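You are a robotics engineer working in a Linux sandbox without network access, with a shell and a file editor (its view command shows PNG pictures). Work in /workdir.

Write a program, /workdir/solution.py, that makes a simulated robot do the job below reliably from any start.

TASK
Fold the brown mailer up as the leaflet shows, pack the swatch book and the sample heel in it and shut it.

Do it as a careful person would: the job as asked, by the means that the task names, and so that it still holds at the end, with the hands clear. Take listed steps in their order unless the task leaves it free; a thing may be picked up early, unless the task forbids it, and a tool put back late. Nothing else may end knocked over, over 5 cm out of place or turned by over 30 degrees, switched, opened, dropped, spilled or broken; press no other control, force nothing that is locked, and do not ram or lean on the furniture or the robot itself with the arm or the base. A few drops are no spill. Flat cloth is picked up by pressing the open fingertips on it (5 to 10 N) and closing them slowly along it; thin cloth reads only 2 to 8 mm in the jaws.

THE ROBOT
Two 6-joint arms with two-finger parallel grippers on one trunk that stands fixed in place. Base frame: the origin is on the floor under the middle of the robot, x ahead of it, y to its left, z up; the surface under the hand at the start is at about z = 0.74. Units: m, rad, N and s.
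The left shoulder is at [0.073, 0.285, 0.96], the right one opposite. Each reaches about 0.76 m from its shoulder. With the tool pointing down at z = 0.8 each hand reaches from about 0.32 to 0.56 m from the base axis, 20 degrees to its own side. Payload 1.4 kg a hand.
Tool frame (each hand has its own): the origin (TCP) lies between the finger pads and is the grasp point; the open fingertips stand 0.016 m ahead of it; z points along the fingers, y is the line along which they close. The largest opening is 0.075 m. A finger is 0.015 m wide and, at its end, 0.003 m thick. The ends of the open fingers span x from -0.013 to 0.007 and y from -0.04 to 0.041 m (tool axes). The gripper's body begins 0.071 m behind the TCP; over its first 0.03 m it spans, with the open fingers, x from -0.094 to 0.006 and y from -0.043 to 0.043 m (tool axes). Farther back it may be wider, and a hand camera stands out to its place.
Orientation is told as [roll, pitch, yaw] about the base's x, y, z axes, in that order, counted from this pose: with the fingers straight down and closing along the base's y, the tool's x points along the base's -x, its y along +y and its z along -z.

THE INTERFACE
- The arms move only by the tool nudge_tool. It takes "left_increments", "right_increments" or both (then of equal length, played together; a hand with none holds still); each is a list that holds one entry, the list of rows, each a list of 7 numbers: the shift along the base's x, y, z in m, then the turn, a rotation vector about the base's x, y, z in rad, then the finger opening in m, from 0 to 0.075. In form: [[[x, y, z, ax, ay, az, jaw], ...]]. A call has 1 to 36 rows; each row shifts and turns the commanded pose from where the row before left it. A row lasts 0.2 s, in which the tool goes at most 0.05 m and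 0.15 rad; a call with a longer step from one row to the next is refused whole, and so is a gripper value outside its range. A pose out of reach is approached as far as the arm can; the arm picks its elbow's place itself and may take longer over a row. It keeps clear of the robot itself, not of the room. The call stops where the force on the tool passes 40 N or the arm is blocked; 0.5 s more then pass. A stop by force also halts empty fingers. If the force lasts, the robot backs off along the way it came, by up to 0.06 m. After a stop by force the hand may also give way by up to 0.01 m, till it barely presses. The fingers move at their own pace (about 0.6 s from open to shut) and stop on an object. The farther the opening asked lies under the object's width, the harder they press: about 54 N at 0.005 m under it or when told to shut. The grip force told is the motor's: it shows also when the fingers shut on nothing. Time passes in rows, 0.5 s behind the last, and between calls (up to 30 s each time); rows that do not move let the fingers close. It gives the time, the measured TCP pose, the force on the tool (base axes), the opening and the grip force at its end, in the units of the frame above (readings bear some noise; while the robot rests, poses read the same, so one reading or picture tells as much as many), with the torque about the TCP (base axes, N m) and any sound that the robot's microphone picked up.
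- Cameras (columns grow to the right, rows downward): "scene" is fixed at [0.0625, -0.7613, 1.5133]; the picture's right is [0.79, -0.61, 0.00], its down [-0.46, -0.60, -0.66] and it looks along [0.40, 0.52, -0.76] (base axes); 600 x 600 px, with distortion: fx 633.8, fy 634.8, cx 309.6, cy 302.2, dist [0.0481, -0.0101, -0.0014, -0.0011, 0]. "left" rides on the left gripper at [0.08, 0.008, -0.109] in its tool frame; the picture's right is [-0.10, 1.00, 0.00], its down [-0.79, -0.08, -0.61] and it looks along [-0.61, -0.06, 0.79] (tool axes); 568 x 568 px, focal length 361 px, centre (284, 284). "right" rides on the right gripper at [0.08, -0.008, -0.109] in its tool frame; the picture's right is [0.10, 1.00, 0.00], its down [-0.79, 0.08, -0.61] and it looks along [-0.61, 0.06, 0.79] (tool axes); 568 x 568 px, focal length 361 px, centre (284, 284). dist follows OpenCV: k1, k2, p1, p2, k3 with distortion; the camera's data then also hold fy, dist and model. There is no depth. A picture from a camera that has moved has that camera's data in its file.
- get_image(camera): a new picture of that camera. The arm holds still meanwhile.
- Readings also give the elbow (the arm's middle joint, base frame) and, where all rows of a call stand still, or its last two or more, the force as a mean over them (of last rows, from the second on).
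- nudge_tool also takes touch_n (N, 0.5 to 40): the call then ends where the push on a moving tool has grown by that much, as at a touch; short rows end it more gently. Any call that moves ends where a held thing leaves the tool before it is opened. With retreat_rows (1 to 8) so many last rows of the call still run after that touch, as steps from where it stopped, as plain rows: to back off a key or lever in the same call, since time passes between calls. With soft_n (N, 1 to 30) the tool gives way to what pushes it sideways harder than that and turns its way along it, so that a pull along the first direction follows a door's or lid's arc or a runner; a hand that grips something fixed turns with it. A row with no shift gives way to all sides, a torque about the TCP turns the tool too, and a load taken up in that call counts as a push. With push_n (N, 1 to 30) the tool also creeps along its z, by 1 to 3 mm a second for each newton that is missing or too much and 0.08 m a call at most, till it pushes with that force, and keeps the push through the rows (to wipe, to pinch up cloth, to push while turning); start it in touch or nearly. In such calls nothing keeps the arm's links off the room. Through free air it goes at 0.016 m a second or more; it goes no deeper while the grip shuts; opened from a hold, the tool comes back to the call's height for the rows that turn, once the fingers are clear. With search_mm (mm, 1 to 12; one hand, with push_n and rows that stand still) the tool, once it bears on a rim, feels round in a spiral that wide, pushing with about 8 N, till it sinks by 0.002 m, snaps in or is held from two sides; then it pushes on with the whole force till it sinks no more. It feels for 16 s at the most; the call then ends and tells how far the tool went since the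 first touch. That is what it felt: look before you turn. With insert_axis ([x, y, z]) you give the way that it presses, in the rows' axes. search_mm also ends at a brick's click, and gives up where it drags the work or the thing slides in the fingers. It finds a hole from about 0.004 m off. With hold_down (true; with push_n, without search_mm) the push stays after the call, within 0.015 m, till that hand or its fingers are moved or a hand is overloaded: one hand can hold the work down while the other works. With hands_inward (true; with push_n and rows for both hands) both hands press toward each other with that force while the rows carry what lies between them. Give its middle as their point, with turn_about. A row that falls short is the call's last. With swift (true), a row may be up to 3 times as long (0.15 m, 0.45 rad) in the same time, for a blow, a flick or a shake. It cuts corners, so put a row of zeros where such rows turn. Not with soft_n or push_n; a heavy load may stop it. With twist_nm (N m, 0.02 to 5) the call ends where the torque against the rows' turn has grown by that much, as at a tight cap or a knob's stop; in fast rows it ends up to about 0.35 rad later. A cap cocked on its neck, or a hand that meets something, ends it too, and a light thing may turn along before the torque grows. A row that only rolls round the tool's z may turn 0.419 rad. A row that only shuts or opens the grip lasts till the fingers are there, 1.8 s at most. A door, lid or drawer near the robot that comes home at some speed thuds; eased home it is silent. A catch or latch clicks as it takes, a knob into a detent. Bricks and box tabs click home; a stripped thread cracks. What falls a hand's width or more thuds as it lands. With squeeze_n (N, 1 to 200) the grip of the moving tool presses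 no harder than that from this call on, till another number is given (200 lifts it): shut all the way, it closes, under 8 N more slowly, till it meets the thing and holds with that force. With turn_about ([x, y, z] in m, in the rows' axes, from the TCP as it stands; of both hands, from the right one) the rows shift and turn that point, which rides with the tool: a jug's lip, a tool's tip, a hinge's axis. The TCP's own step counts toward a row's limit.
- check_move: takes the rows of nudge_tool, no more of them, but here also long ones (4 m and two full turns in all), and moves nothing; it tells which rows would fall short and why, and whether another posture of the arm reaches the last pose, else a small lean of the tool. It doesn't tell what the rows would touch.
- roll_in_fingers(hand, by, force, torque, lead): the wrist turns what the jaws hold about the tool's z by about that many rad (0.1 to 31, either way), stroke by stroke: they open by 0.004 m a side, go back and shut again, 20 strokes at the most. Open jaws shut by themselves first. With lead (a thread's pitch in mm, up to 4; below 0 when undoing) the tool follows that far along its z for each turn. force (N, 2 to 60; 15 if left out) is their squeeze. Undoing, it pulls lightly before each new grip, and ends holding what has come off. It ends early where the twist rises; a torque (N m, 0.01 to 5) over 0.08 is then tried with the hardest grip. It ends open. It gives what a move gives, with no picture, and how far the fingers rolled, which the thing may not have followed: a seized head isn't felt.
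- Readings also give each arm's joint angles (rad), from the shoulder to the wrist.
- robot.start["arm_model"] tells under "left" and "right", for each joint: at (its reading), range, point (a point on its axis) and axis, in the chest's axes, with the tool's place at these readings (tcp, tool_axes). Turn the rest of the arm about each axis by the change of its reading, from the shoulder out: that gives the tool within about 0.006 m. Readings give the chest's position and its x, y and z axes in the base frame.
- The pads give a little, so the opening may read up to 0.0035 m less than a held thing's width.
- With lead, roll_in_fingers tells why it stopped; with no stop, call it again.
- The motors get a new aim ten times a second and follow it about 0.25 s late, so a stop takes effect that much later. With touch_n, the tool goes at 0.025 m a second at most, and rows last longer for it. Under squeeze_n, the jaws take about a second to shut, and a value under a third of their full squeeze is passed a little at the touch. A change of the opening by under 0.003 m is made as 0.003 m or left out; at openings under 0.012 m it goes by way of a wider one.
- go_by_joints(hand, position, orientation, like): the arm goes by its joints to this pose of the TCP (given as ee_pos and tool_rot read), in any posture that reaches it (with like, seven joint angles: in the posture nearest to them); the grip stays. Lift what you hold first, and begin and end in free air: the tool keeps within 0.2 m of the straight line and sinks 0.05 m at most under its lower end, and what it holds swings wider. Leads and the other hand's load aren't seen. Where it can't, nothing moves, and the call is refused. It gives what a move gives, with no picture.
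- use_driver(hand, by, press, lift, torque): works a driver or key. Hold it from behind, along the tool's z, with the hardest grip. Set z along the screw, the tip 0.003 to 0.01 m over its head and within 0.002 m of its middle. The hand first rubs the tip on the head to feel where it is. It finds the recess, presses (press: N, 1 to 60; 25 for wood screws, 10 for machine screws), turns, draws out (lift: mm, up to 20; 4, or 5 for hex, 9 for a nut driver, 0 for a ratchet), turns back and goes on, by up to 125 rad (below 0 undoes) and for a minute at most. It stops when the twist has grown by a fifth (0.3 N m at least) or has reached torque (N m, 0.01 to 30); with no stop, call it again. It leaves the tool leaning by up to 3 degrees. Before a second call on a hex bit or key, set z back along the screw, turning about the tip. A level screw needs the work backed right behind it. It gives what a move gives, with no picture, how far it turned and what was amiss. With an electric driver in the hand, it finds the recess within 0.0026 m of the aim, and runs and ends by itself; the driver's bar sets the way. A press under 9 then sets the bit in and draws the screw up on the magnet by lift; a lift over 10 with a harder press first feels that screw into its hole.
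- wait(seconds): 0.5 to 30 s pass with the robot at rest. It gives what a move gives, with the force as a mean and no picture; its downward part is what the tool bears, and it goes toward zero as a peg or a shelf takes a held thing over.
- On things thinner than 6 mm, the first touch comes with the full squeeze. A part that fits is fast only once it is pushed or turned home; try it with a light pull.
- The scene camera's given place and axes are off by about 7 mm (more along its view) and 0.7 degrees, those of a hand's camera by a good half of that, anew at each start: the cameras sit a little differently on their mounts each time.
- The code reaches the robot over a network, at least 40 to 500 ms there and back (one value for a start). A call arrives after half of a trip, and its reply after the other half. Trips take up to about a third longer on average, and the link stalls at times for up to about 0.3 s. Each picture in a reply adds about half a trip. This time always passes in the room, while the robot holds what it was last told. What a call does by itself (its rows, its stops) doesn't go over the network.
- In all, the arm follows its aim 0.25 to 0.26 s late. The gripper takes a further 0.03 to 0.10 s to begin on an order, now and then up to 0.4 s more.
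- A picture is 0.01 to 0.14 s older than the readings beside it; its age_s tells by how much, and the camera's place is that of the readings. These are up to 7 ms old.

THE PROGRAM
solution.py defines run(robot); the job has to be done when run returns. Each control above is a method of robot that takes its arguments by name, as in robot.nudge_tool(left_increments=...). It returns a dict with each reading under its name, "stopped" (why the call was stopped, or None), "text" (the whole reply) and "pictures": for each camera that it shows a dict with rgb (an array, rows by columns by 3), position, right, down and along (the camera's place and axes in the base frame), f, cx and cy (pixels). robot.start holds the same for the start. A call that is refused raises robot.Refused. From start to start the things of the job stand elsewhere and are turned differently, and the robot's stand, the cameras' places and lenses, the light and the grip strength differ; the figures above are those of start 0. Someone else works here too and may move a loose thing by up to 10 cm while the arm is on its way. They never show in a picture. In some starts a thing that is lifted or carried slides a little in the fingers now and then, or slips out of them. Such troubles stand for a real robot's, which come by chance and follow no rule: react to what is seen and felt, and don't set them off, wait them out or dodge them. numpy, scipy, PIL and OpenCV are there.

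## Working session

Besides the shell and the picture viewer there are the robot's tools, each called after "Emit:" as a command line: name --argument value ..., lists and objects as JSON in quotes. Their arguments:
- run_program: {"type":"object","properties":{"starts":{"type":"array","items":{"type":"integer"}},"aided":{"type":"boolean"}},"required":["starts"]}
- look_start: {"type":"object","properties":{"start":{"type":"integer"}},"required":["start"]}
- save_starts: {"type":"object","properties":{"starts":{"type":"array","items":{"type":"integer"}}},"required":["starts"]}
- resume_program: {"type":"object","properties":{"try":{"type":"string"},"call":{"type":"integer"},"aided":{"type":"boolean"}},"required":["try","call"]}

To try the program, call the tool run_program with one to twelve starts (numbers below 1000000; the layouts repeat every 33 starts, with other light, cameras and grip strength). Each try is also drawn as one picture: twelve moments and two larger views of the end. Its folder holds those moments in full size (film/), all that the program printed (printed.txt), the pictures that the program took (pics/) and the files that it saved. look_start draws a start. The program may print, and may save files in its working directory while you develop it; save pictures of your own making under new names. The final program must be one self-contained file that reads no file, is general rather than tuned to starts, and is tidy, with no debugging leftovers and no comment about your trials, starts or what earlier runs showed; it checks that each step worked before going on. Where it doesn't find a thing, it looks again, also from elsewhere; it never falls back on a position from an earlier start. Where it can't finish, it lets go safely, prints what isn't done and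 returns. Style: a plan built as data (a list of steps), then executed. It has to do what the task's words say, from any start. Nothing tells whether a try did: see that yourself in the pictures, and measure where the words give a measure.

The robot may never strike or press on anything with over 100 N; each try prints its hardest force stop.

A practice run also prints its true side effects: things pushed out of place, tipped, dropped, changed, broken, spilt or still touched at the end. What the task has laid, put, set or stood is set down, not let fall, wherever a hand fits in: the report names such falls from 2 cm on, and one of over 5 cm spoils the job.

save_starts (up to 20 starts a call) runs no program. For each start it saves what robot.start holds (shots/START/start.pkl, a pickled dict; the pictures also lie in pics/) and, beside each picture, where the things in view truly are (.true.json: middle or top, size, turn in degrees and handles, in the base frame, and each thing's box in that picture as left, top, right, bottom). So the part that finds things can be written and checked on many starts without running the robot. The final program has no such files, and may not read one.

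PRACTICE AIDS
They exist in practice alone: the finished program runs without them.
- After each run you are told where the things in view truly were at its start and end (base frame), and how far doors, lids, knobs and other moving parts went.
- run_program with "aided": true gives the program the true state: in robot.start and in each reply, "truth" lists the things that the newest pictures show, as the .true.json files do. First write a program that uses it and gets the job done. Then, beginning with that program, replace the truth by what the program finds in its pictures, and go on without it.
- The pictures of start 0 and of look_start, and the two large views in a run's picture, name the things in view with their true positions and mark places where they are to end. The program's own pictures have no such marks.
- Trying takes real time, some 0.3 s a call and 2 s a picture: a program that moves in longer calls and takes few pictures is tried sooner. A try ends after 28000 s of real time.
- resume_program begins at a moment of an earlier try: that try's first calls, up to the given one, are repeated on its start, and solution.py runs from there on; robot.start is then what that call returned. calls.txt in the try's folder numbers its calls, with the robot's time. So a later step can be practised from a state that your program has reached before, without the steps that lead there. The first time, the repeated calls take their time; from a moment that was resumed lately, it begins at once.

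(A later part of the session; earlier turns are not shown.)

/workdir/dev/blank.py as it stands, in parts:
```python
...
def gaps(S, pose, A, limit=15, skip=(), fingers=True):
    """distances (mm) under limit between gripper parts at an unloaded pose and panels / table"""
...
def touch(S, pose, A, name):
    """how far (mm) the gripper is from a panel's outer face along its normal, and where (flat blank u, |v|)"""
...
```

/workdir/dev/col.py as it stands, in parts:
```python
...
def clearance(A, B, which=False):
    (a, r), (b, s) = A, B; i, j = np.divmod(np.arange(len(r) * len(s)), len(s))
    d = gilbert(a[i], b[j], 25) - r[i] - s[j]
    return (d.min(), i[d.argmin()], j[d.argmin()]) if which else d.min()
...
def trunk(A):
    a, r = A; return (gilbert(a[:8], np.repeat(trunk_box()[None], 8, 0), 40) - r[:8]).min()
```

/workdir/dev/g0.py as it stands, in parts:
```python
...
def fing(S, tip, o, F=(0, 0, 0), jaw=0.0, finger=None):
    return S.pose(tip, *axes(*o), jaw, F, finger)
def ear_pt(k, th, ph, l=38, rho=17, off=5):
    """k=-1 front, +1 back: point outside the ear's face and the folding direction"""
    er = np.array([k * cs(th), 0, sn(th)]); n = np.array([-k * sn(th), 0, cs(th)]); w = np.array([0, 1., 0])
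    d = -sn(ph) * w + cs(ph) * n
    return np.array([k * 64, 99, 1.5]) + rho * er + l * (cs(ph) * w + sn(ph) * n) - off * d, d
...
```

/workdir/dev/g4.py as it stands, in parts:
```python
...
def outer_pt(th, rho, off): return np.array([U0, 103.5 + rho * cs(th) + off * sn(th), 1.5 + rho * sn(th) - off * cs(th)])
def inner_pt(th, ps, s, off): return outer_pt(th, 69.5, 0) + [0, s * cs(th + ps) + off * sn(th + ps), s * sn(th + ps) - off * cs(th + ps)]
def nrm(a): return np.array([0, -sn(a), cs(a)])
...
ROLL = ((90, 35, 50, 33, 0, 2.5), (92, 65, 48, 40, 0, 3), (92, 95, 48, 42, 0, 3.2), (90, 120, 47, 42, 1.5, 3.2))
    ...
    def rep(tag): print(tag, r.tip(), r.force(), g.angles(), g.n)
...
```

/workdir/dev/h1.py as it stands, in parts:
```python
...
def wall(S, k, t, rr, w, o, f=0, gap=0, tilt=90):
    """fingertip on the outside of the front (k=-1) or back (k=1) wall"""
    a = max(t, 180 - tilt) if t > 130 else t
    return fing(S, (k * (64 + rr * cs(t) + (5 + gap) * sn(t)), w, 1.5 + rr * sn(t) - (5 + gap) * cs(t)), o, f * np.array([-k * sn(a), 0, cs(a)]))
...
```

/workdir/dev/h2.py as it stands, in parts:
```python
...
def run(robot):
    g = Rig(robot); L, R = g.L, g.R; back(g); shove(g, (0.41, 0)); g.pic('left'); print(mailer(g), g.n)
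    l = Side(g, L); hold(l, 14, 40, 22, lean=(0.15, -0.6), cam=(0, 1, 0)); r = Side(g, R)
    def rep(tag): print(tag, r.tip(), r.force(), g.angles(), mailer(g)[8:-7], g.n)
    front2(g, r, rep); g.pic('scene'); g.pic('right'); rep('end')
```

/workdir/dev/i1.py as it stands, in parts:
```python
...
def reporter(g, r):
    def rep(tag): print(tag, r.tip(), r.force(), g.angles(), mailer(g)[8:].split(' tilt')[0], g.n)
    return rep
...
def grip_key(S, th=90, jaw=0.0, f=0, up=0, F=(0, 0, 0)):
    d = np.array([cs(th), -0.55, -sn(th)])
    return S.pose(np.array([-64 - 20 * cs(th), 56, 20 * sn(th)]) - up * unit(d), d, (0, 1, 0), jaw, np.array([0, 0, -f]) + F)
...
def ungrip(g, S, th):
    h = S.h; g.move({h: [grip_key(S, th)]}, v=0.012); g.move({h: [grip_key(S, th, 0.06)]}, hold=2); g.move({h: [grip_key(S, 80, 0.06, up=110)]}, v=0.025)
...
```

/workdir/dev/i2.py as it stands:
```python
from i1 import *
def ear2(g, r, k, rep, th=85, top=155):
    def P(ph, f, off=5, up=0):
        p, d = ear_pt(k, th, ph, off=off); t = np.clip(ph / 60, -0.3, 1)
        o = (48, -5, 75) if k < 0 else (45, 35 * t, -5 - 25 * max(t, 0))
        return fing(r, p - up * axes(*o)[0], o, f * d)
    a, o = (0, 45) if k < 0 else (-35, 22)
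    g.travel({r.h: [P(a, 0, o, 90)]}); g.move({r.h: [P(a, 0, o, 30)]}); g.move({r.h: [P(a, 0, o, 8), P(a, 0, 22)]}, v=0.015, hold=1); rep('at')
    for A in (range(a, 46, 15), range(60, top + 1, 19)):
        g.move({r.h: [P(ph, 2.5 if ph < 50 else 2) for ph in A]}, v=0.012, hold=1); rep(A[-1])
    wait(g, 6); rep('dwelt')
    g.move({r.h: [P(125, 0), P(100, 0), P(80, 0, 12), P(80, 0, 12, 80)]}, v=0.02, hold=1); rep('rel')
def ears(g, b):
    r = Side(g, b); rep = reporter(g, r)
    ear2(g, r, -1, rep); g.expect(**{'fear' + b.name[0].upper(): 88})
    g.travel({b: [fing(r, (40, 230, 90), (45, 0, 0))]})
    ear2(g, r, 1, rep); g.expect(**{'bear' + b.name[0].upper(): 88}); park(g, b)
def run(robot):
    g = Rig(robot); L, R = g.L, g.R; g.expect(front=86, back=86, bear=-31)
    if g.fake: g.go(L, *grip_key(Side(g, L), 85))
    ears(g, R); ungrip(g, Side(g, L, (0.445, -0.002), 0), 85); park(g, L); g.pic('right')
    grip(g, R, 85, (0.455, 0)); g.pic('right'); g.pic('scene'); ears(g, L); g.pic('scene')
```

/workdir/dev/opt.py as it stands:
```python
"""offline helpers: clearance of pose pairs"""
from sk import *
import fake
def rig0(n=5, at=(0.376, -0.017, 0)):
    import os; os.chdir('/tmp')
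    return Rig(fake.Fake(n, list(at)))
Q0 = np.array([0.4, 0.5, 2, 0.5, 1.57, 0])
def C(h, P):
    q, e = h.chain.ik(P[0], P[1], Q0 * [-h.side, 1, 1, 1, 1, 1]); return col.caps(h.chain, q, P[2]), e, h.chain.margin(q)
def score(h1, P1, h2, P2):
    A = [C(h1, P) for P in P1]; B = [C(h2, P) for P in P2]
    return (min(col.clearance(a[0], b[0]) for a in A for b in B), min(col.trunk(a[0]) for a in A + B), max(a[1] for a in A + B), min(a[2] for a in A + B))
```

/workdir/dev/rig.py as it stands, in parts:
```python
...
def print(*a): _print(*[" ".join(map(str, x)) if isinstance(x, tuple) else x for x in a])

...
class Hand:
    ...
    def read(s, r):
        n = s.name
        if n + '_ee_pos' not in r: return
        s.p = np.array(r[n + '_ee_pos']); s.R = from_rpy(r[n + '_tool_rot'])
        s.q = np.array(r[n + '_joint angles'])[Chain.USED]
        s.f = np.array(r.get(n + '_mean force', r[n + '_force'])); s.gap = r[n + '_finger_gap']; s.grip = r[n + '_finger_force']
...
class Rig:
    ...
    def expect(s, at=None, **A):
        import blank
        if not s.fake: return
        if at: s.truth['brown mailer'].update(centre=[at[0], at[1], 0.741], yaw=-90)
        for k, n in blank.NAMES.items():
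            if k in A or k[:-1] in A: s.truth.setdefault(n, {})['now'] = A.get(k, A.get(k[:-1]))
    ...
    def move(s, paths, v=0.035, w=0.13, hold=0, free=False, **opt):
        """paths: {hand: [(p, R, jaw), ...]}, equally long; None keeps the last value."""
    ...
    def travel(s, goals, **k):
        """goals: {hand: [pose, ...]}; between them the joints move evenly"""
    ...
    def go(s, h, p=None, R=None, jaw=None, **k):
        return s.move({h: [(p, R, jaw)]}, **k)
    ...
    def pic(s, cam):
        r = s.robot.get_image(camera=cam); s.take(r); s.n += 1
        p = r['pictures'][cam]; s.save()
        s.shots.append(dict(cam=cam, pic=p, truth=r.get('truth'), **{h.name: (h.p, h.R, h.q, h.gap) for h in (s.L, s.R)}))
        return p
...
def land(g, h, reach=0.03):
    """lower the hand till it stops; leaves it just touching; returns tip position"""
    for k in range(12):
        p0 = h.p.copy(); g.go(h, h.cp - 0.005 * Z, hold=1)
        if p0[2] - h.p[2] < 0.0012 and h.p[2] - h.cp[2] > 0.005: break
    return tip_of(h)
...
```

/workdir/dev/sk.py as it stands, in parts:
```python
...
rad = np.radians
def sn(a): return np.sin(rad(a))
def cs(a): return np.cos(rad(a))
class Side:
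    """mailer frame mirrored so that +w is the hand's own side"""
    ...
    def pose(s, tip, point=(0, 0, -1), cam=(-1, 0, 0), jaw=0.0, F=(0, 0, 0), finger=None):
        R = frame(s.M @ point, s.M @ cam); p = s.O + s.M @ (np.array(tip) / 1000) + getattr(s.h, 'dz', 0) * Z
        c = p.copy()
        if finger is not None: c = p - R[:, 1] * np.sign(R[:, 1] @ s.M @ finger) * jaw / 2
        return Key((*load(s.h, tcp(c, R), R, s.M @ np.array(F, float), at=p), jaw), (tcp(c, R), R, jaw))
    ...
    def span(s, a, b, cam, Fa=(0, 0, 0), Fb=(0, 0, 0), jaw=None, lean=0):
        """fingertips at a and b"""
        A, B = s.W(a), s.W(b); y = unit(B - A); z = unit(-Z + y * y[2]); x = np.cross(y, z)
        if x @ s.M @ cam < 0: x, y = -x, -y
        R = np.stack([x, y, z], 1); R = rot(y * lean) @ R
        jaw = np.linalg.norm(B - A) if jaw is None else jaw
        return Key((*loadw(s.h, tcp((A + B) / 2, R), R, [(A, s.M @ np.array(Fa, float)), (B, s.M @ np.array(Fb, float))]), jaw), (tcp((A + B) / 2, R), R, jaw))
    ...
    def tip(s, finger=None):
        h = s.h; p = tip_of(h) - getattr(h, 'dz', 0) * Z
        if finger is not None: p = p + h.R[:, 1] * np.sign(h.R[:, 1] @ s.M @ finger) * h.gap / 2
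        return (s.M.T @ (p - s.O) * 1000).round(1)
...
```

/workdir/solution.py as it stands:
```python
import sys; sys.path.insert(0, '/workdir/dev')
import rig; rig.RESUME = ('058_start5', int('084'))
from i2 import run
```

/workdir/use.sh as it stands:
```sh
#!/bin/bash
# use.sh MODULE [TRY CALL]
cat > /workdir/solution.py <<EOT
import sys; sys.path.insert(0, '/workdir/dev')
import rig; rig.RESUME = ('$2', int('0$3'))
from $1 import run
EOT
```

```bash
cd /workdir && python3 - <<'E'
s=open('dev/i2.py').read()
s=s.replace("o = (48, -5, 75) if k < 0 else (45, 35 * t, -5 - 25 * max(t, 0))","e = np.clip((ph - 80) / 70, 0, 1); o = (48 - 10 * e, -5, 75 - 25 * e) if k < 0 else (45 - 5 * e, 35 * t, -5 - 25 * max(t, 0))")
s=s.replace("    ears(g, R); ungrip(g, Side(g, L, (0.445, -0.002), 0), 85)","    T = Side(g, L, (0.405, 0), 0); g.move({L: [grip_key(Side(g, L, (0.45, 0), 0), 85, 0, 1), grip_key(T, 85, 0, 1), grip_key(T, 85, 0, 18)]}, v=0.012, hold=1); g.expect((0.405, 0))\n    ears(g, R); ungrip(g, T, 85)").replace("(0.455, 0)","(0.41, 0)")
open('dev/i2.py','w').write(s)
E
cd dev && python3 fake.py i2 5 0.443 -0.004 -1 2>&1 | grep -e '!!' -e '##' -e IK -e rror | cut -c1-220; cd ..; ./use.sh i2 058_start5 84
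```

```text
   ## call 7 {'r j5:wingR': -1}
   ## call 9 {'r j5:wingR': 4}
   IK right [ 0.5238 -0.1912  0.8299] 0.0185 [-0.0029  1.4541  0.2543  1.5359  0.8025 -0.173 ]
   IK travel right [ 0.5238 -0.1912  0.8299] 0.0185 [-0.0029  1.4541  0.2543  1.5359  0.8025 -0.173 ]
   ## call 15 {'r body:innerR': 9}
   !! call 31 clear 0.149 trunk -0.001 {}
   ## call 35 {'l j5:wingL': -1}
   ## call 37 {'l j5:wingL': 4}
   IK left [0.5238 0.1912 0.8299] 0.0184 [-0.0029  1.4541  0.2543  1.5359  0.8025 -0.173 ]
   IK travel left [0.5238 0.1912 0.8299] 0.0184 [-0.0029  1.4541  0.2543  1.5359  0.8025 -0.173 ]
   ## call 43 {'l body:innerL': 9}
```

```bash
cd /workdir/dev && cat > t22.py <<'E'
from opt import *
import rig; rig.print = lambda *a: None
from i1 import *
import blank, itertools
g=rig0(at=(0.41,0,0)); l,r=Side(g,g.L),Side(g,g.R); H=C(g.L,grip_key(l,85,0,18))[0]
def ev(P,A,name):
    c,e,m=C(g.R,P); G=blank.gaps(r,P,A,30,skip=('base',name,'outerR','topR','innerR')); G.update(blank.gaps(r,P,A,30,fingers=False))
    G['arm']=round(col.clearance(c,H)*1000)+12; G['trunk']=round(col.trunk(c)*1000)+8; G['lim']=round(m*100) if not e else -99
    k=min(G,key=lambda k:G[k]*(2.5 if k[0]=='f' else 1)); return G[k]*(2.5 if k[0]=='f' else 1),k
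for k,name,phs in ((-1,'fearR',(-25,60,110,150)),(1,'bearR',(-55,0,90,150))):
    for ph in phs:
        A=dict(front=86,back=90,fear=0 if k<0 else 88); A[name]=ph if ph>0 else (0 if k<0 else -30); res=[]
        for o in itertools.product((35,45,55,65),(-15,0,15,30,45),(-60,-30,0,30,60,90)):
            P=fing(r,ear_pt(k,86,ph)[0],o); s,w=ev(P,A,name); res.append((s,o,w,P))
        res.sort(key=lambda x:-x[0]); print(name,ph)
        for s,o,w,P in res[:7]: print('    ',str(o),s,w,str(blank.touch(r,P,A,name)))
E
time python3 t22.py
```

```text
fearR -25
     (55, 0, 90) 47 trunk (2, 110, 157)
     (65, 0, 90) 47 trunk (1, 122, 134)
     (65, 0, -60) 45 trunk (-6, 110, 157)
     (55, 0, 60) 42 trunk (-8, 118, 140)
     (65, 0, 60) 42 trunk (-11, 122, 133)
     (65, 15, -60) 36 trunk (3, 110, 157)
     (65, 15, 90) 36 trunk (1, 122, 128)
fearR 60
     (55, -15, -60) 73 arm (0, 86, 133)
     (55, 0, -60) 72 arm (-1, 86, 134)
     (55, 15, 90) 65.0 f:front (-1, 110, 148)
     (65, 0, -60) 64 arm (-2, 84, 133)
     (55, 30, 90) 57 arm (0, 84, 134)
     (65, 30, -30) 55 trunk (-2, 84, 133)
     (55, 15, -60) 54 lim (-1, 86, 134)
fearR 110
     (55, 15, -60) 43 lim (-3, 84, 134)
     (55, 30, -30) 36 arm (-3, 84, 138)
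     (55, 15, 90) 29 j5:wingR (-3, 120, 130)
     (65, 30, -30) 28 j5:wingR (-3, 83, 136)
     (45, 15, 90) 26 cam:innerR (0, 84, 136)
     (45, 30, 60) 25.0 f:front (1, 80, 133)
     (65, 45, 0) 25 body:wingR (-4, 83, 136)
fearR 150
     (45, 15, 0) 13 trunk (-3, 82, 134)
     (35, 15, 0) 12 trunk (-3, 82, 134)
     (65, 30, 30) 12 trunk (-7, 120, 130)
     (55, 15, 30) 11 j5:wingR (-4, 84, 133)
     (35, 0, 0) 10 body:bearR (-3, 83, 134)
     (45, 0, 90) 10.0 f:front (-2, 119, 127)
     (65, 0, 90) 10.0 f:front (-8, 120, 138)
bearR -55
     (35, 0, 0) 58 lim (-3, 104, 157)
     (45, 0, 0) 29 body:wingR (-3, 94, 157)
     (55, 0, 0) 28 body:wingR (-3, 102, 157)
     (65, -15, 0) 27 body:wingR (6, 106, 157)
     (35, 15, 0) 26 body:wingR (-15, 110, 157)
     (45, -15, 30) 24 lim (1, 114, 150)
     (55, -15, 0) 24 lim (6, 98, 157)
bearR 0
     (35, 45, 0) 77 trunk (999, None, None)
     (35, 30, 0) 74 trunk (999, None, None)
     (35, 0, 0) 58 lim (999, None, None)
     (35, 15, 0) 30 body:innerR (999, None, None)
     (35, -15, 30) 25 cam:table (999, None, None)
     (35, 0, 30) 25 cam:table (999, None, None)
     (35, 15, 30) 25 cam:table (999, None, None)
bearR 90
     (35, 45, 0) 33 trunk (-2, 86, 139)
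     (35, 30, 0) 32 trunk (-1, 86, 140)
     (55, 45, -30) 29 body:wingR (-3, 87, 136)
     (45, 45, 0) 27 body:wingR (-2, 86, 139)
     (45, 30, -30) 21 body:innerR (-2, 88, 138)
     (45, 45, -30) 21 body:innerR (-2, 86, 139)
     (35, 45, 30) 19 body:wingR (-1, 84, 142)
bearR 150
     (35, 45, 0) 10.0 f:fearR (0, 86, 133)
     (45, 30, -60) 6 body:innerR (-1, 88, 139)
     (55, 45, -30) 6 body:wingR (-1, 86, 140)
     (55, 30, -60) 3 j5:wingR (-2, 87, 139)
     (45, 30, -30) 2 body:wingR (0, 84, 134)
     (35, 15, -30) 1 body:wingR (-1, 84, 132)
     (35, 30, -30) 0 body:innerR (0, 84, 133)
real	0m10.089s
user	0m10.190s
sys	0m0.044s
```

```bash
cd /workdir && python3 - <<'E'
s=open('dev/i2.py').read()
a=s.index("        p, d = ear_pt"); b=s.index("        return fing(r, p - up")
s=s[:a]+'''        p, d = ear_pt(k, th, ph, off=off); T = np.array(EAR[k]); o = [np.interp(ph, T[:, 0], T[:, i]) for i in (1, 2, 3)]
'''+s[b:]
s=s.replace("def ear2","EAR = {-1: [(0, 52, 0, 85), (60, 50, 12, 80), (110, 45, 18, 45), (150, 42, 14, 10)], 1: [(-30, 35, 2, 0), (60, 37, 35, 0), (150, 37, 44, 0)]}\ndef ear2").replace("(0.405, 0)","(0.42, 0)").replace("(0.41, 0)","(0.425, 0)")
open('dev/i2.py','w').write(s)
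E
cd dev && python3 fake.py i2 5 0.443 -0.004 -1 2>&1 | grep -e '!!' -e '##' -e IK -e rror | cut -c1-220; cd ..; ./use.sh i2 058_start5 84
```

```text
   ## call 7 {'r body:fearR': 0}
   ## call 15 {'r body:wingR': 8}
   !! call 31 clear 0.141 trunk 0.001 {}
   ## call 35 {'l body:fearL': 0}
   ## call 43 {'l body:wingL': 8}
```

```bash
cd /workdir && cat solution.py && ls runs | tail -3
```

```text
import sys; sys.path.insert(0, '/workdir/dev')
import rig; rig.RESUME = ('058_start5', int('084'))
from i2 import run
056_start5
057_start5
058_start5
```

Emit:
resume_program --try "058_start5" --call 84 --aided true

```text
start 5: the program ran to its end; ended at 346 s after 46 calls; force stops 0; side effects: mailer front is still touched; picture: runs/059_start5/film.png
truly, at the start (base frame, m): brown mailer middle [0.395, -0.087, 0.741], turned -88.0 degrees; swatch book middle [0.324, 0.266, 0.748], turned 124.0 degrees; brown mailer inside top [0.399, -0.087, 0.743], turned -88.0 degrees; sample heel middle [0.369, -0.461, 0.748], turned 30.0 degrees; brown mailer left front ear middle [0.297, 0.039, 0.741], turned to -0.0 degrees (shut 90.0, open 0.0); brown mailer left wall top middle [0.39, 0.083, 0.741], turned to 0.0 degrees (shut 90.0, open 0.0); brown mailer left outer wall middle [0.391, 0.048, 0.741], turned to 0.0 degrees (shut 90.0, open 0.0); brown mailer left inner wall middle [0.389, 0.117, 0.741], turned to 0.0 degrees (shut 90.0, open 0.0); brown mailer right front ear middle [0.305, -0.218, 0.741], turned to -0.0 degrees (shut 90.0, open 0.0); brown mailer left back ear middle [0.485, 0.045, 0.741], turned to 0.0 degrees (shut 90.0, open 0.0); brown mailer right outer wall middle [0.4, -0.222, 0.741], turned to 0.0 degrees (shut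 90.0, open 0.0); brown mailer right wall top middle [0.401, -0.257, 0.741], turned to 0.0 degrees (shut 90.0, open 0.0); brown mailer right inner wall middle [0.402, -0.291, 0.741], turned to 0.0 degrees (shut 90.0, open 0.0); brown mailer front wall middle [0.3, -0.09, 0.741], turned to 0.0 degrees (shut 90.0, open 0.0); brown mailer right back ear middle [0.494, -0.212, 0.741], turned to 0.0 degrees (shut 90.0, open 0.0); brown mailer back wall middle [0.491, -0.084, 0.741], turned to -0.0 degrees (shut 90.0, open 0.0)
truly, at the end (base frame, m): brown mailer middle [0.422, 0.0, 0.742], turned -89.0 degrees; swatch book middle [0.335, 0.349, 0.748], turned 179.0 degrees; sample heel middle [0.369, -0.461, 0.748], turned 30.0 degrees; brown mailer right front ear middle [0.388, -0.1, 0.773], turned to 91.6 degrees (shut 90.0, open 0.0); brown mailer front wall middle [0.357, -0.001, 0.773], turned to 86.9 degrees (shut 90.0, open 0.0); brown mailer right outer wall middle [0.425, -0.135, 0.742], turned to 0.1 degrees (shut 90.0, open 0.0); brown mailer right inner wall middle [0.427, -0.204, 0.742], turned to -0.0 degrees (shut 90.0, open 0.0); brown mailer back wall middle [0.492, 0.002, 0.773], turned to 80.5 degrees (shut 90.0, open 0.0); brown mailer left front ear middle [0.383, 0.097, 0.773], turned to 95.7 degrees (shut 90.0, open 0.0); brown mailer lid middle [0.508, 0.002, 0.865], turned to -0.4 degrees (shut 90.0, open 0.0); brown mailer left back ear middle [0.461, 0.098, 0.776], turned to 96.0 degrees (shut 90.0, open 0.0); brown mailer left outer wall middle [0.42, 0.135, 0.742], turned to 0.3 degrees (shut 90.0, open 0.0); brown mailer left wall top middle [0.419, 0.17, 0.742], turned to -0.2 degrees (shut 90.0, open 0.0); brown mailer tuck flap middle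 [0.523, 0.002, 0.954], turned to -0.5 degrees (shut 90.0, open 0.0); brown mailer left lid wing middle [0.505, 0.118, 0.866], turned to 0.0 degrees (shut 90.0, open 0.0); brown mailer left inner wall middle [0.418, 0.204, 0.742], turned to 0.2 degrees (shut 90.0, open 0.0)
truly, parts that move: brown mailer left front ear turns from 90 (shut) to 0 (open) degrees: -0 at the start, -4 to 162.1 on the way, 95.7 at the end; brown mailer left wall top turns from 90 (shut) to 0 (open) degrees: 0 at the start, -0.2 to 0.1 on the way, -0.2 at the end; brown mailer left outer wall turns from 90 (shut) to 0 (open) degrees: 0 at the start, 0 to 3.1 on the way, 0.3 at the end; brown mailer left inner wall turns from 90 (shut) to 0 (open) degrees: 0 at the start, 0 to 0.2 on the way, 0.2 at the end; brown mailer right front ear turns from 90 (shut) to 0 (open) degrees: -0 at the start, -4 to 159.9 on the way, 91.6 at the end; brown mailer left back ear turns from 90 (shut) to 0 (open) degrees: 0 at the start, -57.6 to 162.5 on the way, 96 at the end; brown mailer right outer wall turns from 90 (shut) to 0 (open) degrees: 0 at the start, 0 to 0.3 on the way, 0.1 at the end; brown mailer right wall top turns from 90 (shut) to 0 (open) degrees: 0 at the start, 0 to 0 on the way, -0 at the end
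at [-89.3 136.1  15.1] [-0.2  1.   1.6] bw=85 fw=83 lbe=-31 rbe=-31 rlw=14? 0.431, 0.0, 0.742] yaw 0 88
45 [-38.4 122.   25.8] [ 1.3 -0.1 -0.1] bw=85 fw=83 lbe=-31 rbe=-31 rfe=62 rlw=14 0.431, 0.0, 0.742] yaw 0 89
155 [-50.9  65.9  20.2] [-1.1 -0.9 -0.5] bw=85 fw=83 lbe=-31 rbe=-31 rfe=160 rlw=14 0.431, 0.0, 0.742] yaw 0 90
dwelt [-50.9  66.   20. ] [-1.  -0.9 -0.5] bw=85 fw=83 lbe=-31 rbe=-31 rfe=160 rlw=14 0.431, 0.0, 0.742] yaw 0 91
rel [-47.6 170.3  77.4] [-0.   0.4  1.4] bw=85 fw=83 lbe=-31 rbe=-31 rfe=94 rlw=14 0.431, 0.0, 0.742] yaw 0 92
at [120.6 134.6  37. ] [-0.5 -6.2 -5.1] bw=75 fw=85 lbe=-31 rbe=-49 rfe=94 rlw=14 0.431, 0.001, 0.744] yaw 0 96
40 [ 28.5 123.6  16.1] [0.2 0.2 0.4] bw=83 fw=83 lbe=-31 rbe=-31 rfe=94 rlw=14 0.43, 0.001, 0.742] yaw 0 97
155 [53.3 66.7 30. ] [ 1.6 -1.7 -1.8] bw=83 fw=83 lbe=-31 rbe=-31 rfe=94 rlw=14 0.43, 0.001, 0.742] yaw 0 98
dwelt [53.3 66.8 29.9] [ 1.6 -1.8 -1.8] bw=83 fw=83 lbe=-31 rbe=-31 rfe=94 rlw=14 0.43, 0.001, 0.742] yaw 0 99
rel [-10.  167.   66.7] [-1.   1.7  1.5] bw=83 fw=83 lbe=-31 rbe=-31 rfe=94 rlw=14 0.43, 0.001, 0.742] yaw 0 100
   !! call 114 clear 0.107 trunk 0.001 {}
at [-86.2 136.9  16.7] [-0.1  0.   0. ] bw=83 fw=87 lbe=-31 rbe=-31? rfe=92 rlw=14? 0.423, 0.001, 0.742] yaw 1 116
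45 [-36.3 122.8  25.7] [ 1.1 -0.3 -0.1] bw=83 fw=87 lbe=-31 lfe=61 rbe=-31? rfe=92 rlw=14? 0.423, 0.001, 0.742] yaw 1 117
155 [-48.8  66.8  19.8] [-1.1 -1.4 -0.6] bw=83 fw=87 lbe=-31 lfe=161 rbe=-31? rfe=92 rlw=14? 0.423, 0.001, 0.742] yaw 1 118
dwelt [-49.3  66.3  19.8] [-1.  -1.1 -0.5] bw=83 fw=87 lbe=-31 lfe=162 rbe=-31? rfe=92 rlw=14? 0.423, 0.001, 0.742] yaw 1 119
rel [-44.  169.1  80.8] [ 0.2 -0.1 -0. ] bw=83 fw=87 lbe=-31 lfe=96 rbe=-31? rfe=92 rlw=14? 0.423, 0.001, 0.742] yaw 1 120
at [107.8 118.6  19.4] [-0.1 -0.7 -0.9] bw=84 fw=87 lbe=-30 lfe=96 rbe=-31? rfe=92 rlw=14? 0.423, 0.0, 0.742] yaw 1 124
40 [ 38.5 128.   17.7] [-1.2 -0.5  0.5] bw=85 fw=87 lbe=51 lfe=96 rbe=-31? rfe=92 rlw=14? 0.422, 0.0, 0.742] yaw 1 125
155 [48. 67. 25.] [ 2.4 -2.1 -1.6] bw=80 fw=87 lbe=162 lfe=96 rbe=-31? rfe=92 rlw=14? 0.422, 0.0, 0.742] yaw 1 126
dwelt [47.9 67.  25. ] [ 2.5 -2.2 -1.7] bw=80 fw=87 lbe=162 lfe=96 rbe=-31? rfe=92 rlw=14? 0.422, 0.0, 0.742] yaw 1 127
rel [ -6.  167.8  68.5] [-1.6  1.9  1.6] bw=80 fw=87 lbe=96 lfe=96 rbe=-31? rfe=92 rlw=14? 0.422, 0.0, 0.742] yaw 1 128
```

```bash
cd /workdir
python3 - <<'E'
s=open('/workdir/dev/sk.py').read()
s=s.replace("R = np.stack([x, y, z], 1); R = rot(y * lean) @ R","R = np.stack([x, y, z], 1); R = rot(-y * lean) @ R")
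open('/workdir/dev/sk.py','w').write(s)
E
cat > dev/i3.py <<'E'
from i2 import *
import g4
U0 = g4.U0 = -8
LEAN = 27
def corner(r, th, f=0, up=0, rr=61, over=0):
    ga = max(th / 2, th - 22)
    return r.pose((-12, 170 + rr * cs(th) + 3, rr * sn(th) - over), (0.0, 0.08, -1), (-1, 0, 0), 0.0, (0, -f * cs(ga), up - f * sn(ga)))
def lift(r, th, f=2.5):
    ps = max(50 - th, 25); return fing(r, inner_pt(th, ps, 18, 5), (35, 25 * th / 90, 0), f * nrm(th + ps))
def roll(r, th, ps, rho, s, fa, fb):
    return r.span(outer_pt(th, rho, 2), inner_pt(th, ps, s, 2), (-1, 0, 0), fa * nrm(th), fb * nrm(th + ps), lean=rad(LEAN))
def clamp(r, z, jaw, fz=0): return r.pose((U0, min(106 - jaw * 500, 100), z), (np.tan(rad(LEAN)), 0, -1), (-1, 0, 0), jaw, (0, 0, -fz))
def touchup(g, r, rep):
    o = (30, 25, 0); P = lambda t, f, w=88: wall(r, 1, t, 120, w, o, f)
    g.travel({r.h: [P(65, 0, 230)]}); g.move({r.h: [P(65, 0)]}); g.move({r.h: [P(80, 1), P(96, 1.5)]}, v=0.012, hold=5); rep('touch')
    g.move({r.h: [P(80, 0), P(72, 0), P(72, 0, 220)]}, v=0.02, hold=1); rep('rel')
def strip(g, r, rep, hl, th):
    h = r.h; n = h.name[0].upper(); H = lambda f: grip_key(hl, th, 0, 20, F=(0, -f, 0))
    g.travel({h: [corner(r, 0, rr=85, over=-60)]}); g.go(h, *corner(r, 0, rr=85, over=-12), v=0.015, hold=1)
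    land(g, h); h.dz += r.tip()[2] / 1000
    g.move({h: [corner(r, 0, 0, -2, 85), corner(r, 0, 0, -2, 61), corner(r, 0, 11, -2)], hl.h: [H(0), H(0), H(5)]}, v=0.005, hold=1); rep('slid')
    g.move({h: [corner(r, a, 11, 1) for a in (8, 16, 26, 38, 50)]}, v=0.003, hold=1); rep('lifted')
    g.move({h: [corner(r, 40, 0, 0, 63), corner(r, 20, 0, 0, 85)], hl.h: [H(0)]}, v=0.012); g.expect(**{'inner' + n: 25})
    g.travel({h: [fing(r, (U0, 262, 25), (35, 0, 0))]})
    g.move({h: [fing(r, (U0, 240, 4), (35, 0, 0)), fing(r, (U0, 200, 3), (35, 0, 0)), lift(r, 0)]}, v=0.012, hold=1); rep('under')
    g.expect(**{'inner' + n: 25, 'outer' + n: 90})
    g.move({h: [lift(r, t) for t in range(15, 91, 15)]}, v=0.012, hold=1); rep(90)
    g.expect(**{'inner' + n: 90, 'top' + n: 90})
    for k in ROLL: g.move({h: [roll(r, *k)]}, v=0.01, w=0.1, hold=2); rep(k[1])
    g.move({h: [clamp(r, 32, 0.042, 2)]}, v=0.008, hold=1); rep('down')
    g.move({h: [clamp(r, 28, 0.025, 1)]}, v=0.004, hold=2); rep('25')
    rr = g.move({h: [clamp(r, 28, 0.0, 1)]}, v=0.004, hold=4); rep('shut'); print(h.gap, {k: v for k, v in rr.items() if 'sound' in k or 'hear' in k})
    g.move({h: [clamp(r, 28, 0.025)]}, hold=3); rep('open')
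    P = clamp(r, 28, 0.025); g.move({h: [(P[0] - 0.08 * P[1][:, 2], P[1], 0.025)]}, v=0.02, hold=1); rep('up')
def run(robot):
    g = Rig(robot); L, R = g.L, g.R; g.expect(front=87, back=88, bear=92, fear=92)
    if g.fake: g.go(R, *grip_key(Side(g, R), 85))
    T = Side(g, R, (0.46, 0), 0); g.move({R: [grip_key(Side(g, R, (0.425, 0), 0), 85, 0, 1), grip_key(T, 89, 0, 1), grip_key(T, 89, 0, 20)]}, v=0.012, hold=1); g.expect((0.455, 0))
    r = Side(g, L); rep = reporter(g, r); touchup(g, r, rep); strip(g, r, rep, T, 89); g.pic('left'); g.pic('right'); g.pic('scene')
E
cd dev && python3 fake.py i3 5 0.422 0 1 2>&1 | grep -e '!!' -e '##' -e IK -e rror | cut -c1-220; cd ..; ./use.sh i3 059_start5 130
```

```text
   ## call 2 {'r j5:lid': 10}
   ## call 3 {'l f:wingL': -1, 'l f:flap': 5, 'l body:flap': 7}
   ## call 6 {'l body:wingL': 5}
```

Emit:
resume_program --try "059_start5" --call 130 --aided true

```text
start 5: the program ran to its end; ended at 408 s after 30 calls; force stops 0; side effects: mailer front is still touched; mailer left inner is still touched; picture: runs/060_start5/film.png
truly, at the start (base frame, m): brown mailer middle [0.395, -0.087, 0.741], turned -88.0 degrees; swatch book middle [0.324, 0.266, 0.748], turned 124.0 degrees; brown mailer inside top [0.399, -0.087, 0.743], turned -88.0 degrees; sample heel middle [0.369, -0.461, 0.748], turned 30.0 degrees; brown mailer left front ear middle [0.297, 0.039, 0.741], turned to -0.0 degrees (shut 90.0, open 0.0); brown mailer left wall top middle [0.39, 0.083, 0.741], turned to 0.0 degrees (shut 90.0, open 0.0); brown mailer left outer wall middle [0.391, 0.048, 0.741], turned to 0.0 degrees (shut 90.0, open 0.0); brown mailer left inner wall middle [0.389, 0.117, 0.741], turned to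 0.0 degrees (shut 90.0, open 0.0); brown mailer right front ear middle [0.305, -0.218, 0.741], turned to -0.0 degrees (shut 90.0, open 0.0); brown mailer left back ear middle [0.485, 0.045, 0.741], turned to 0.0 degrees (shut 90.0, open 0.0); brown mailer right outer wall middle [0.4, -0.222, 0.741], turned to 0.0 degrees (shut 90.0, open 0.0); brown mailer right wall top middle [0.401, -0.257, 0.741], turned to 0.0 degrees (shut 90.0, open 0.0); brown mailer right inner wall middle [0.402, -0.291, 0.741], turned to 0.0 degrees (shut 90.0, open 0.0); brown mailer front wall middle [0.3, -0.09, 0.741], turned to 0.0 degrees (shut 90.0, open 0.0); brown mailer right back ear middle [0.494, -0.212, 0.741], turned to 0.0 degrees (shut 90.0, open 0.0); brown mailer back wall middle [0.491, -0.084, 0.741], turned to -0.0 degrees (shut 90.0, open 0.0)
truly, at the end (base frame, m): brown mailer middle [0.451, -0.012, 0.742], turned -88.0 degrees; swatch book middle [0.335, 0.349, 0.748], turned 179.0 degrees; brown mailer inside top [0.455, -0.012, 0.743], turned -88.0 degrees; brown mailer right front ear middle [0.42, -0.112, 0.771], turned to 91.5 degrees (shut 90.0, open 0.0); brown mailer left inner wall middle [0.448, 0.085, 0.841], turned to 6.4 degrees (shut 90.0, open 0.0); brown mailer left wall top middle [0.447, 0.093, 0.808], turned to 9.7 degrees (shut 90.0, open 0.0); brown mailer front wall middle [0.388, -0.014, 0.773], turned to 92.1 degrees (shut 90.0, open 0.0); brown mailer left front ear middle [0.413, 0.082, 0.771], turned to 98.7 degrees (shut 90.0, open 0.0); brown mailer left outer wall middle [0.447, 0.092, 0.773], turned to 88.1 degrees (shut 90.0, open 0.0); brown mailer right outer wall middle [0.456, -0.147, 0.742], turned to 0.8 degrees (shut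 90.0, open 0.0); brown mailer left back ear middle [0.489, 0.086, 0.777], turned to 95.8 degrees (shut 90.0, open 0.0); brown mailer left lid wing middle [0.515, 0.078, 0.871], turned to 99.6 degrees (shut 90.0, open 0.0); brown mailer right inner wall middle [0.458, -0.216, 0.743], turned to -0.0 degrees (shut 90.0, open 0.0); brown mailer back wall middle [0.521, -0.01, 0.773], turned to 79.0 degrees (shut 90.0, open 0.0); brown mailer lid middle [0.54, -0.009, 0.864], turned to -1.3 degrees (shut 90.0, open 0.0); brown mailer right lid wing middle [0.539, -0.124, 0.867], turned to 14.4 degrees (shut 90.0, open 0.0)
truly, parts that move: brown mailer left front ear turns from 90 (shut) to 0 (open) degrees: -0 at the start, -1 to 162.1 on the way, 98.7 at the end; brown mailer left wall top turns from 90 (shut) to 0 (open) degrees: 0 at the start, -11.4 to 17.6 on the way, 9.7 at the end; brown mailer left outer wall turns from 90 (shut) to 0 (open) degrees: 0 at the start, 0 to 91.1 on the way, 88.1 at the end; brown mailer left inner wall turns from 90 (shut) to 0 (open) degrees: 0 at the start, -18.4 to 29.6 on the way, 6.4 at the end; brown mailer right front ear turns from 90 (shut) to 0 (open) degrees: -0 at the start, -1 to 159.9 on the way, 91.5 at the end; brown mailer left back ear turns from 90 (shut) to 0 (open) degrees: 0 at the start, -31.4 to 162.5 on the way, 95.8 at the end; brown mailer right outer wall turns from 90 (shut) to 0 (open) degrees: 0 at the start, 0 to 1.2 on the way, 0.8 at the end; brown mailer right wall top turns from 90 (shut) to 0 (open) degrees: 0 at the start, 0 to 0 on the way, -0 at the end
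touch [ 57.9  90.6 116.4] [-2.2  0.1  0.7] bw=92 fw=92 lbe=96? lfe=96 llw=22 l=6 rbe=-29? rfe=92 rlw=14? 0.451, 0.003, 0.742] yaw 3 134
rel [105.6 219.  116.3] [ 0.2  0.  -0.3] bw=92 fw=92 lbe=96? lfe=96? llw=8 rbe=-29 rfe=92 rlw=14 0.451, 0.003, 0.742] yaw 3 135
slid [-10.4 229.8   0.7] [ -0.  -10.2  -2.4] bw=92 fw=92 lbe=96? lfe=96 llw=8? rbe=-29 rfe=92 rlw=14 0.451, 0.003, 0.742] yaw 3 143
lifted [ -7.8 211.2  44.8] [-0.5 -9.6 -3.3] bw=92 fw=92 lbe=96? lfe=96 liw=30 llw=8 lwt=15 rbe=-29 rfe=92 rlw=14? 0.452, 0.002, 0.742] yaw 2 144
under [  3.9 206.7  17.9] [-0.2 -9.8 -2.7] bw=92 fw=92 lbe=96? lfe=96 liw=22 llw=8? lwt=6 rbe=-29 rfe=92 rlw=14 0.453, -0.005, 0.741] yaw 1 147
90 [ -7.8 114.   76.9] [ 0.9 -6.9 -0.7] bw=91 fw=92 lbe=96? lfe=96 liw=-11 llw=12 low=78 lwt=-7 rbe=-29 rfe=92 rlw=14? 0.453, -0.005, 0.742] yaw 0 148
35 [ -1.2 111.9  58.8] [-0.1 -7.2  0.8] bw=88 fw=92 lbe=96? lfe=96 liw=-18 llw=18 low=84 lwt=-11 rbe=-29 rfe=92 rlw=14? 0.459, -0.013, 0.743] yaw -3 149
65 [ -0.  105.7  62. ] [ 1.4 -8.2 -5.8] bw=76 fw=92 lbe=96? lfe=96 liw=-12 llw=63 low=91 lwt=-5 rbe=-28 rfe=92 rlw=14? 0.459, -0.017, 0.742] yaw -3 150
95 [  2.4 104.1  69.9] [  4.1  -7.4 -13.3] bw=79 fw=92 lbe=96? lfe=114 llw=91 low=91 lwt=6 rbe=-28 rfe=92 rlw=14? 0.459, -0.017, 0.741] yaw -3 151
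120 [ 3.3 97.6 75.2] [  4.2  -4.2 -14.6] bw=79 fw=92 lbe=96? lfe=110 liw=10 llw=120 low=91 lwt=11 rbe=-28 rfe=92 rlw=14? 0.459, -0.017, 0.741] yaw -3 152
down [ 3.5 97.9 75.1] [  8.4  -5.4 -22.3] bw=80 fw=92 lbe=96? lfe=110 liw=12 llw=128 low=91 lwt=15 rbe=-28 rfe=92 rlw=14? 0.459, -0.017, 0.741] yaw -3 153
25 [ 6.5 92.3 73.9] [  8.8  -4.1 -21.5] bw=79 fw=92 lbe=96? lfe=106 liw=10 llw=127 low=91 lwt=17 rbe=-28 rfe=92 rlw=14? 0.459, -0.017, 0.741] yaw -3 154
shut [ 9.3 84.4 74. ] [  8.1  -2.4 -19.6] bw=80 fw=92 lbe=96? lfe=96 liw=8 llw=116 low=88 lwt=18 rbe=-28? rfe=92 rlw=14? 0.459, -0.017, 0.741] yaw -3 155
0.0 {}
open [10.4 91.1 74.3] [  7.9  -3.9 -19.5] bw=79 fw=92 lbe=96? lfe=100 liw=11 llw=129 low=91 lwt=17 rbe=-28 rfe=92 rlw=14? 0.459, -0.017, 0.741] yaw -3 156
up [-41.1  99.6  97.7] [-1.1 -1.1  0.9] bw=79 fw=92 lbe=96? lfe=99 liw=6 llw=100 low=88 lwt=10 rbe=-26 rfe=92 rlw=14? 0.451, -0.012, 0.742] yaw 2 157
```

View /workdir/runs/060_start5/film.png

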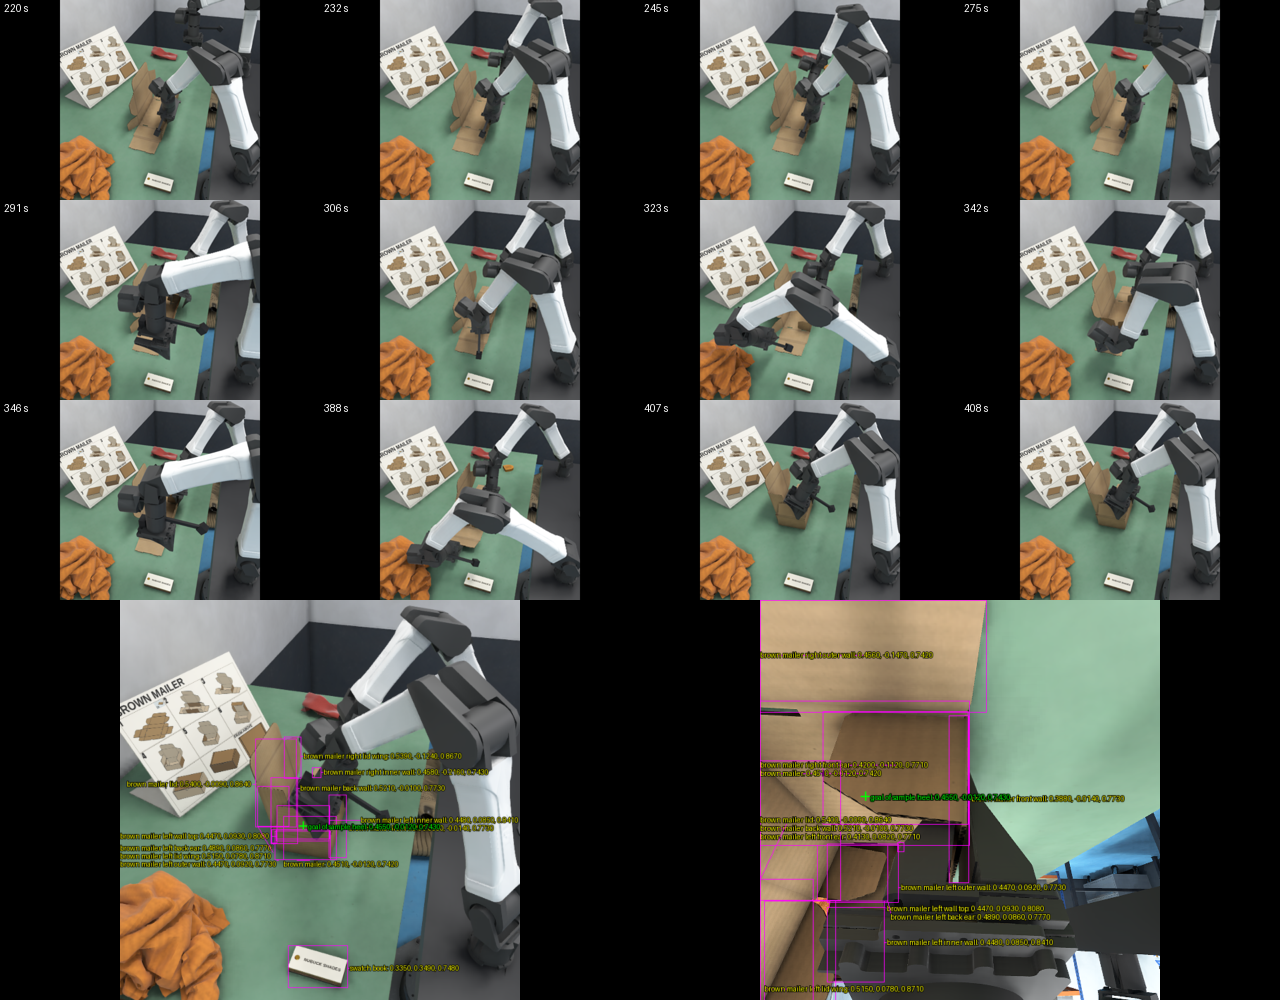

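```bash
cd /workdir && for r in runs/05[2-5]*; do echo $r; head -16 $r/printed.txt | cut -c1-140; done | head -40
```

```text
runs/052_start5
slid [ -0.2 229.    0.7] [  0.2 -10.   -2.5] bw=59 fw=65 lbe=76 lfe=77 rbe=75 rfe=74 rlw=16 132
lifted [ -0.5 210.8  44.7] [-0.  -9.4 -3.2] bw=59 fw=65 lbe=76 lfe=77 liw=30 lwt=15 rbe=75 rfe=74 rlw=16 133
under [-24.3 186.2  16.4] [ 0.1 -1.8  0.3] bw=59 fw=65 lbe=76 lfe=77 liw=22 low=10 lwt=10 rbe=75 rfe=74 rlw=16 136
30 [-24.3 174.4  49.6] [-0.4 -0.1  1.7] bw=59 fw=65 lbe=76 lfe=77 liw=16 low=29 lwt=7 rbe=75 rfe=74 rlw=16 137
60 [-24.1 144.1  80.6] [ 0.  -2.5 -0.3] bw=59 fw=65 lbe=76 lfe=77 liw=16 low=58 lwt=7 rbe=75 rfe=74 rlw=16 138
90 [-25.4 100.2  88.1] [ 0.1 -1.9 -0.7] bw=59 fw=65 lbe=90 lfe=90 liw=16 low=90 lwt=6 rbe=75 rfe=74 rlw=16 139
35 [-24.4  93.3  77.9] [-0.1 -0.6 -1.8] bw=59 fw=65 lbe=102 lfe=104 liw=20 low=96 lwt=9 rbe=75 rfe=74 rlw=16 140
65 [-24.2  84.8  71.3] [-0.  -1.6 -4.1] bw=59 fw=64 lbe=112 lfe=120 liw=29 low=101 lwt=18 rbe=75 rfe=74 rlw=16 141
95 [-24.1  81.5  72.7] [ 0.5 -2.  -9.8] bw=60 fw=62 lbe=114 lfe=121 liw=49 low=102 lwt=11 rbe=75 rfe=74 rlw=16 142
   !! call 143 clear 0.000 trunk 0.012 {}
120 [-24.3  78.   76.1] [  0.9  -0.6 -13.6] bw=60 fw=61 lbe=113 lfe=118 liw=56 low=102 lwt=8 rbe=75 rfe=74 rlw=16 143
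   !! call 145 clear 0.000 trunk 0.014 {}
down [-24.3  77.4  71.6] [  1.2  -1.3 -18.7] bw=60 fw=60 lbe=116 lfe=120 liw=66 low=103 lwt=8 rbe=75 rfe=74 rlw=16? 145
   !! call 146 clear 0.000 trunk 0.014 {}
25 [-23.3  72.1  70.1] [  1.7   0.4 -18. ] bw=60 fw=60 lbe=117 lfe=118 liw=69 low=103 lwt=9 rbe=75 rfe=74 rlw=16 146
shut [-21.9  77.1  69.8] [  1.7   0.6 -17.9] bw=60 fw=60 lbe=131 lfe=129 liw=55 low=106 lwt=17 rbe=75 rfe=74 rlw=16? 147
runs/053_start5
   !! call 66 clear -0.000 trunk 0.023 {}
145 [-36.5  50.6  28.8] [ 4.7  0.4 -8.6] bw=32 fw=139 lfe=-9 rfe=-9 rlw=16? [-2.9   0.29  8.33] 66
   !! call 67 clear -0.000 trunk 0.023 {}
152 [-36.   51.   26.3] [  5.4  -0.2 -13.4] bw=32 fw=141 lfe=-14 rfe=-14 rlw=16? [-4.59  0.39 11.6 ] 67
   !! call 68 clear -0.000 trunk 0.023 {}
160 [-43.4  53.6  18.5] [  5.5  -0.1 -16.8] bw=32 fw=143 lfe=-18 rfe=-18 rlw=16? [-6.48  0.96 15.45] 68
   !! call 69 clear 0.000 trunk 0.023 {}
168 [-68.   65.9  -3.1] [  5.4   1.6 -14.2] bw=32 fw=128 lfe=-5 rlw=16? [-4.61  0.64 16.64] 69
176 [-69.3  65.4  -4.2] [  3.3   1.  -21.4] bw=32 fw=128 lfe=-5 rlw=16? [-1.92  1.3  20.76] 70
   !! call 72 clear -0.000 trunk 0.015 {}
rel [-105.3   99.6   98.6] [-0.2  0.5  1.4] bw=32 fw=82 lfe=-5 rfe=-3 rlw=16? [ 1.7  1.8 -0.7] 72
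runs/054_start5
   !! call 65 clear 0.000 trunk 0.015 {}
rel [-106.1   47.7   36.6] [0.1 1.4 2. ] bw=32 fw=71 rlw=16? 144.0 65
wait [-106.    47.8   36.7] [0.1 1.2 1.8] bw=32 fw=71 rlw=16? 154.7 66
   !! call 67 clear -0.000 trunk 0.019 {}
push [-35.1  50.7  30.7] [ 5.3 -1.3 -7.5] bw=32 fw=138 lfe=-5 rfe=-5 rlw=16? 157.4 67
   !! call 68 clear 0.000 trunk 0.015 {}
rel [-105.5   49.2   36.9] [0.1 0.3 0.9] bw=32 fw=75 rlw=16? 159.8 68
   !! call 69 clear -0.000 trunk 0.019 {}
push [-34.4  50.   31.5] [ 5.1 -1.1 -7.5] bw=32 fw=138 lfe=-6 rfe=-6 rlw=16? 162.5 69
   !! call 70 clear 0.000 trunk 0.015 {}
```

```bash
cd /workdir
cat > dev/t23.py <<'E'
from opt import *
import rig; rig.print = lambda *a: None
import i3, g4, blank
from i3 import *
for x0 in (0.45,0.48):
  g=rig0(at=(x0,0,0)); l,r=Side(g,g.R),Side(g,g.L); H=C(g.R,grip_key(l,89,0,20))[0]
  for U,LE in ((-8,27),(-22,27),(-10,35),(-22,35),(-10,42)):
    i3.U0=g4.U0=U; i3.LEAN=LE; out=[]
    for P in [roll(r,*k) for k in ((90,35,50,42,0,2.5),)+ROLL[1:]]+[clamp(r,32,0.042),clamp(r,28,0.01)]:
        c,e,m=C(g.L,P); G=blank.gaps(r,P,dict(front=90,back=92,fear=90,bear=90,outerL=90,topL=90,innerL=90),60,skip=('base','outerL','topL','innerL','fearL','bearL'))
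        f=lambda *n: min([v for k,v in G.items() if k.split(':')[1].startswith(n)]+[60])
        out.append((f('wing','lid','flap'),f('front'),round(col.clearance(c,H)*1000),round(col.trunk(c)*1000),float(round(m,1)) if not e else -1))
    print(x0,U,LE,str(out))
E
cd dev; python3 t23.py
```

```text
0.45 -8 27 [(39, 44, 56, 18, 0.7), (24, 41, 26, 17, 0.8), (20, 37, 25, 16, 1.0), (13, 35, 25, 17, 1.1), (11, 27, 12, 20, 1.2), (11, 25, 25, 20, 1.2)]
0.45 -22 27 [(51, 32, 56, 13, 0.7), (37, 29, 24, 12, 0.7), (34, 25, 26, 12, 0.9), (26, 23, 24, 13, 1.1), (25, 15, 12, 16, 1.1), (25, 13, 24, 15, 1.1)]
0.45 -10 35 [(55, 39, 48, 16, 0.5), (43, 34, 18, 14, 0.7), (39, 30, 27, 13, 0.8), (39, 28, 23, 14, 1.0), (40, 18, 11, 18, 1.0), (40, 15, 23, 18, 1.0)]
0.45 -22 35 [(60, 29, 47, 12, 0.4), (55, 26, 17, 10, 0.6), (51, 21, 26, 9, 0.8), (51, 19, 22, 10, 0.9), (52, 8, 10, 14, 1.0), (52, 6, 22, 15, 0.9)]
0.45 -10 42 [(60, 35, 41, 15, 0.3), (59, 30, 13, 13, 0.6), (54, 26, 28, 14, 0.7), (55, 23, 21, 16, 0.9), (55, 11, 9, 26, 0.9), (55, 8, 22, 30, 0.9)]
0.48 -8 27 [(39, 44, 56, 43, 0.7), (24, 41, 26, 39, 0.9), (20, 37, 23, 36, 1.1), (13, 35, 26, 38, 1.2), (11, 27, 13, 46, 1.2), (10, 25, 26, 46, 1.3)]
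0.48 -22 27 [(51, 32, 55, 29, 0.7), (37, 29, 24, 26, 0.9), (34, 25, 23, 23, 1.1), (26, 23, 25, 25, 1.2), (25, 15, 12, 33, 1.2), (24, 13, 25, 33, 1.2)]
0.48 -10 35 [(55, 39, 48, 34, 0.6), (43, 34, 18, 30, 0.8), (39, 30, 24, 26, 1.0), (39, 28, 23, 30, 1.1), (40, 18, 11, 39, 1.2), (40, 15, 24, 40, 1.1)]
0.48 -22 35 [(60, 29, 47, 23, 0.5), (55, 26, 17, 20, 0.7), (51, 21, 24, 19, 0.9), (51, 19, 23, 20, 1.1), (52, 8, 10, 28, 1.1), (52, 6, 23, 29, 1.1)]
0.48 -10 42 [(60, 35, 41, 32, 0.4), (59, 30, 13, 25, 0.7), (54, 26, 23, 24, 0.8), (55, 23, 21, 29, 1.0), (55, 11, 10, 48, 1.0), (55, 8, 22, 51, 1.0)]
```

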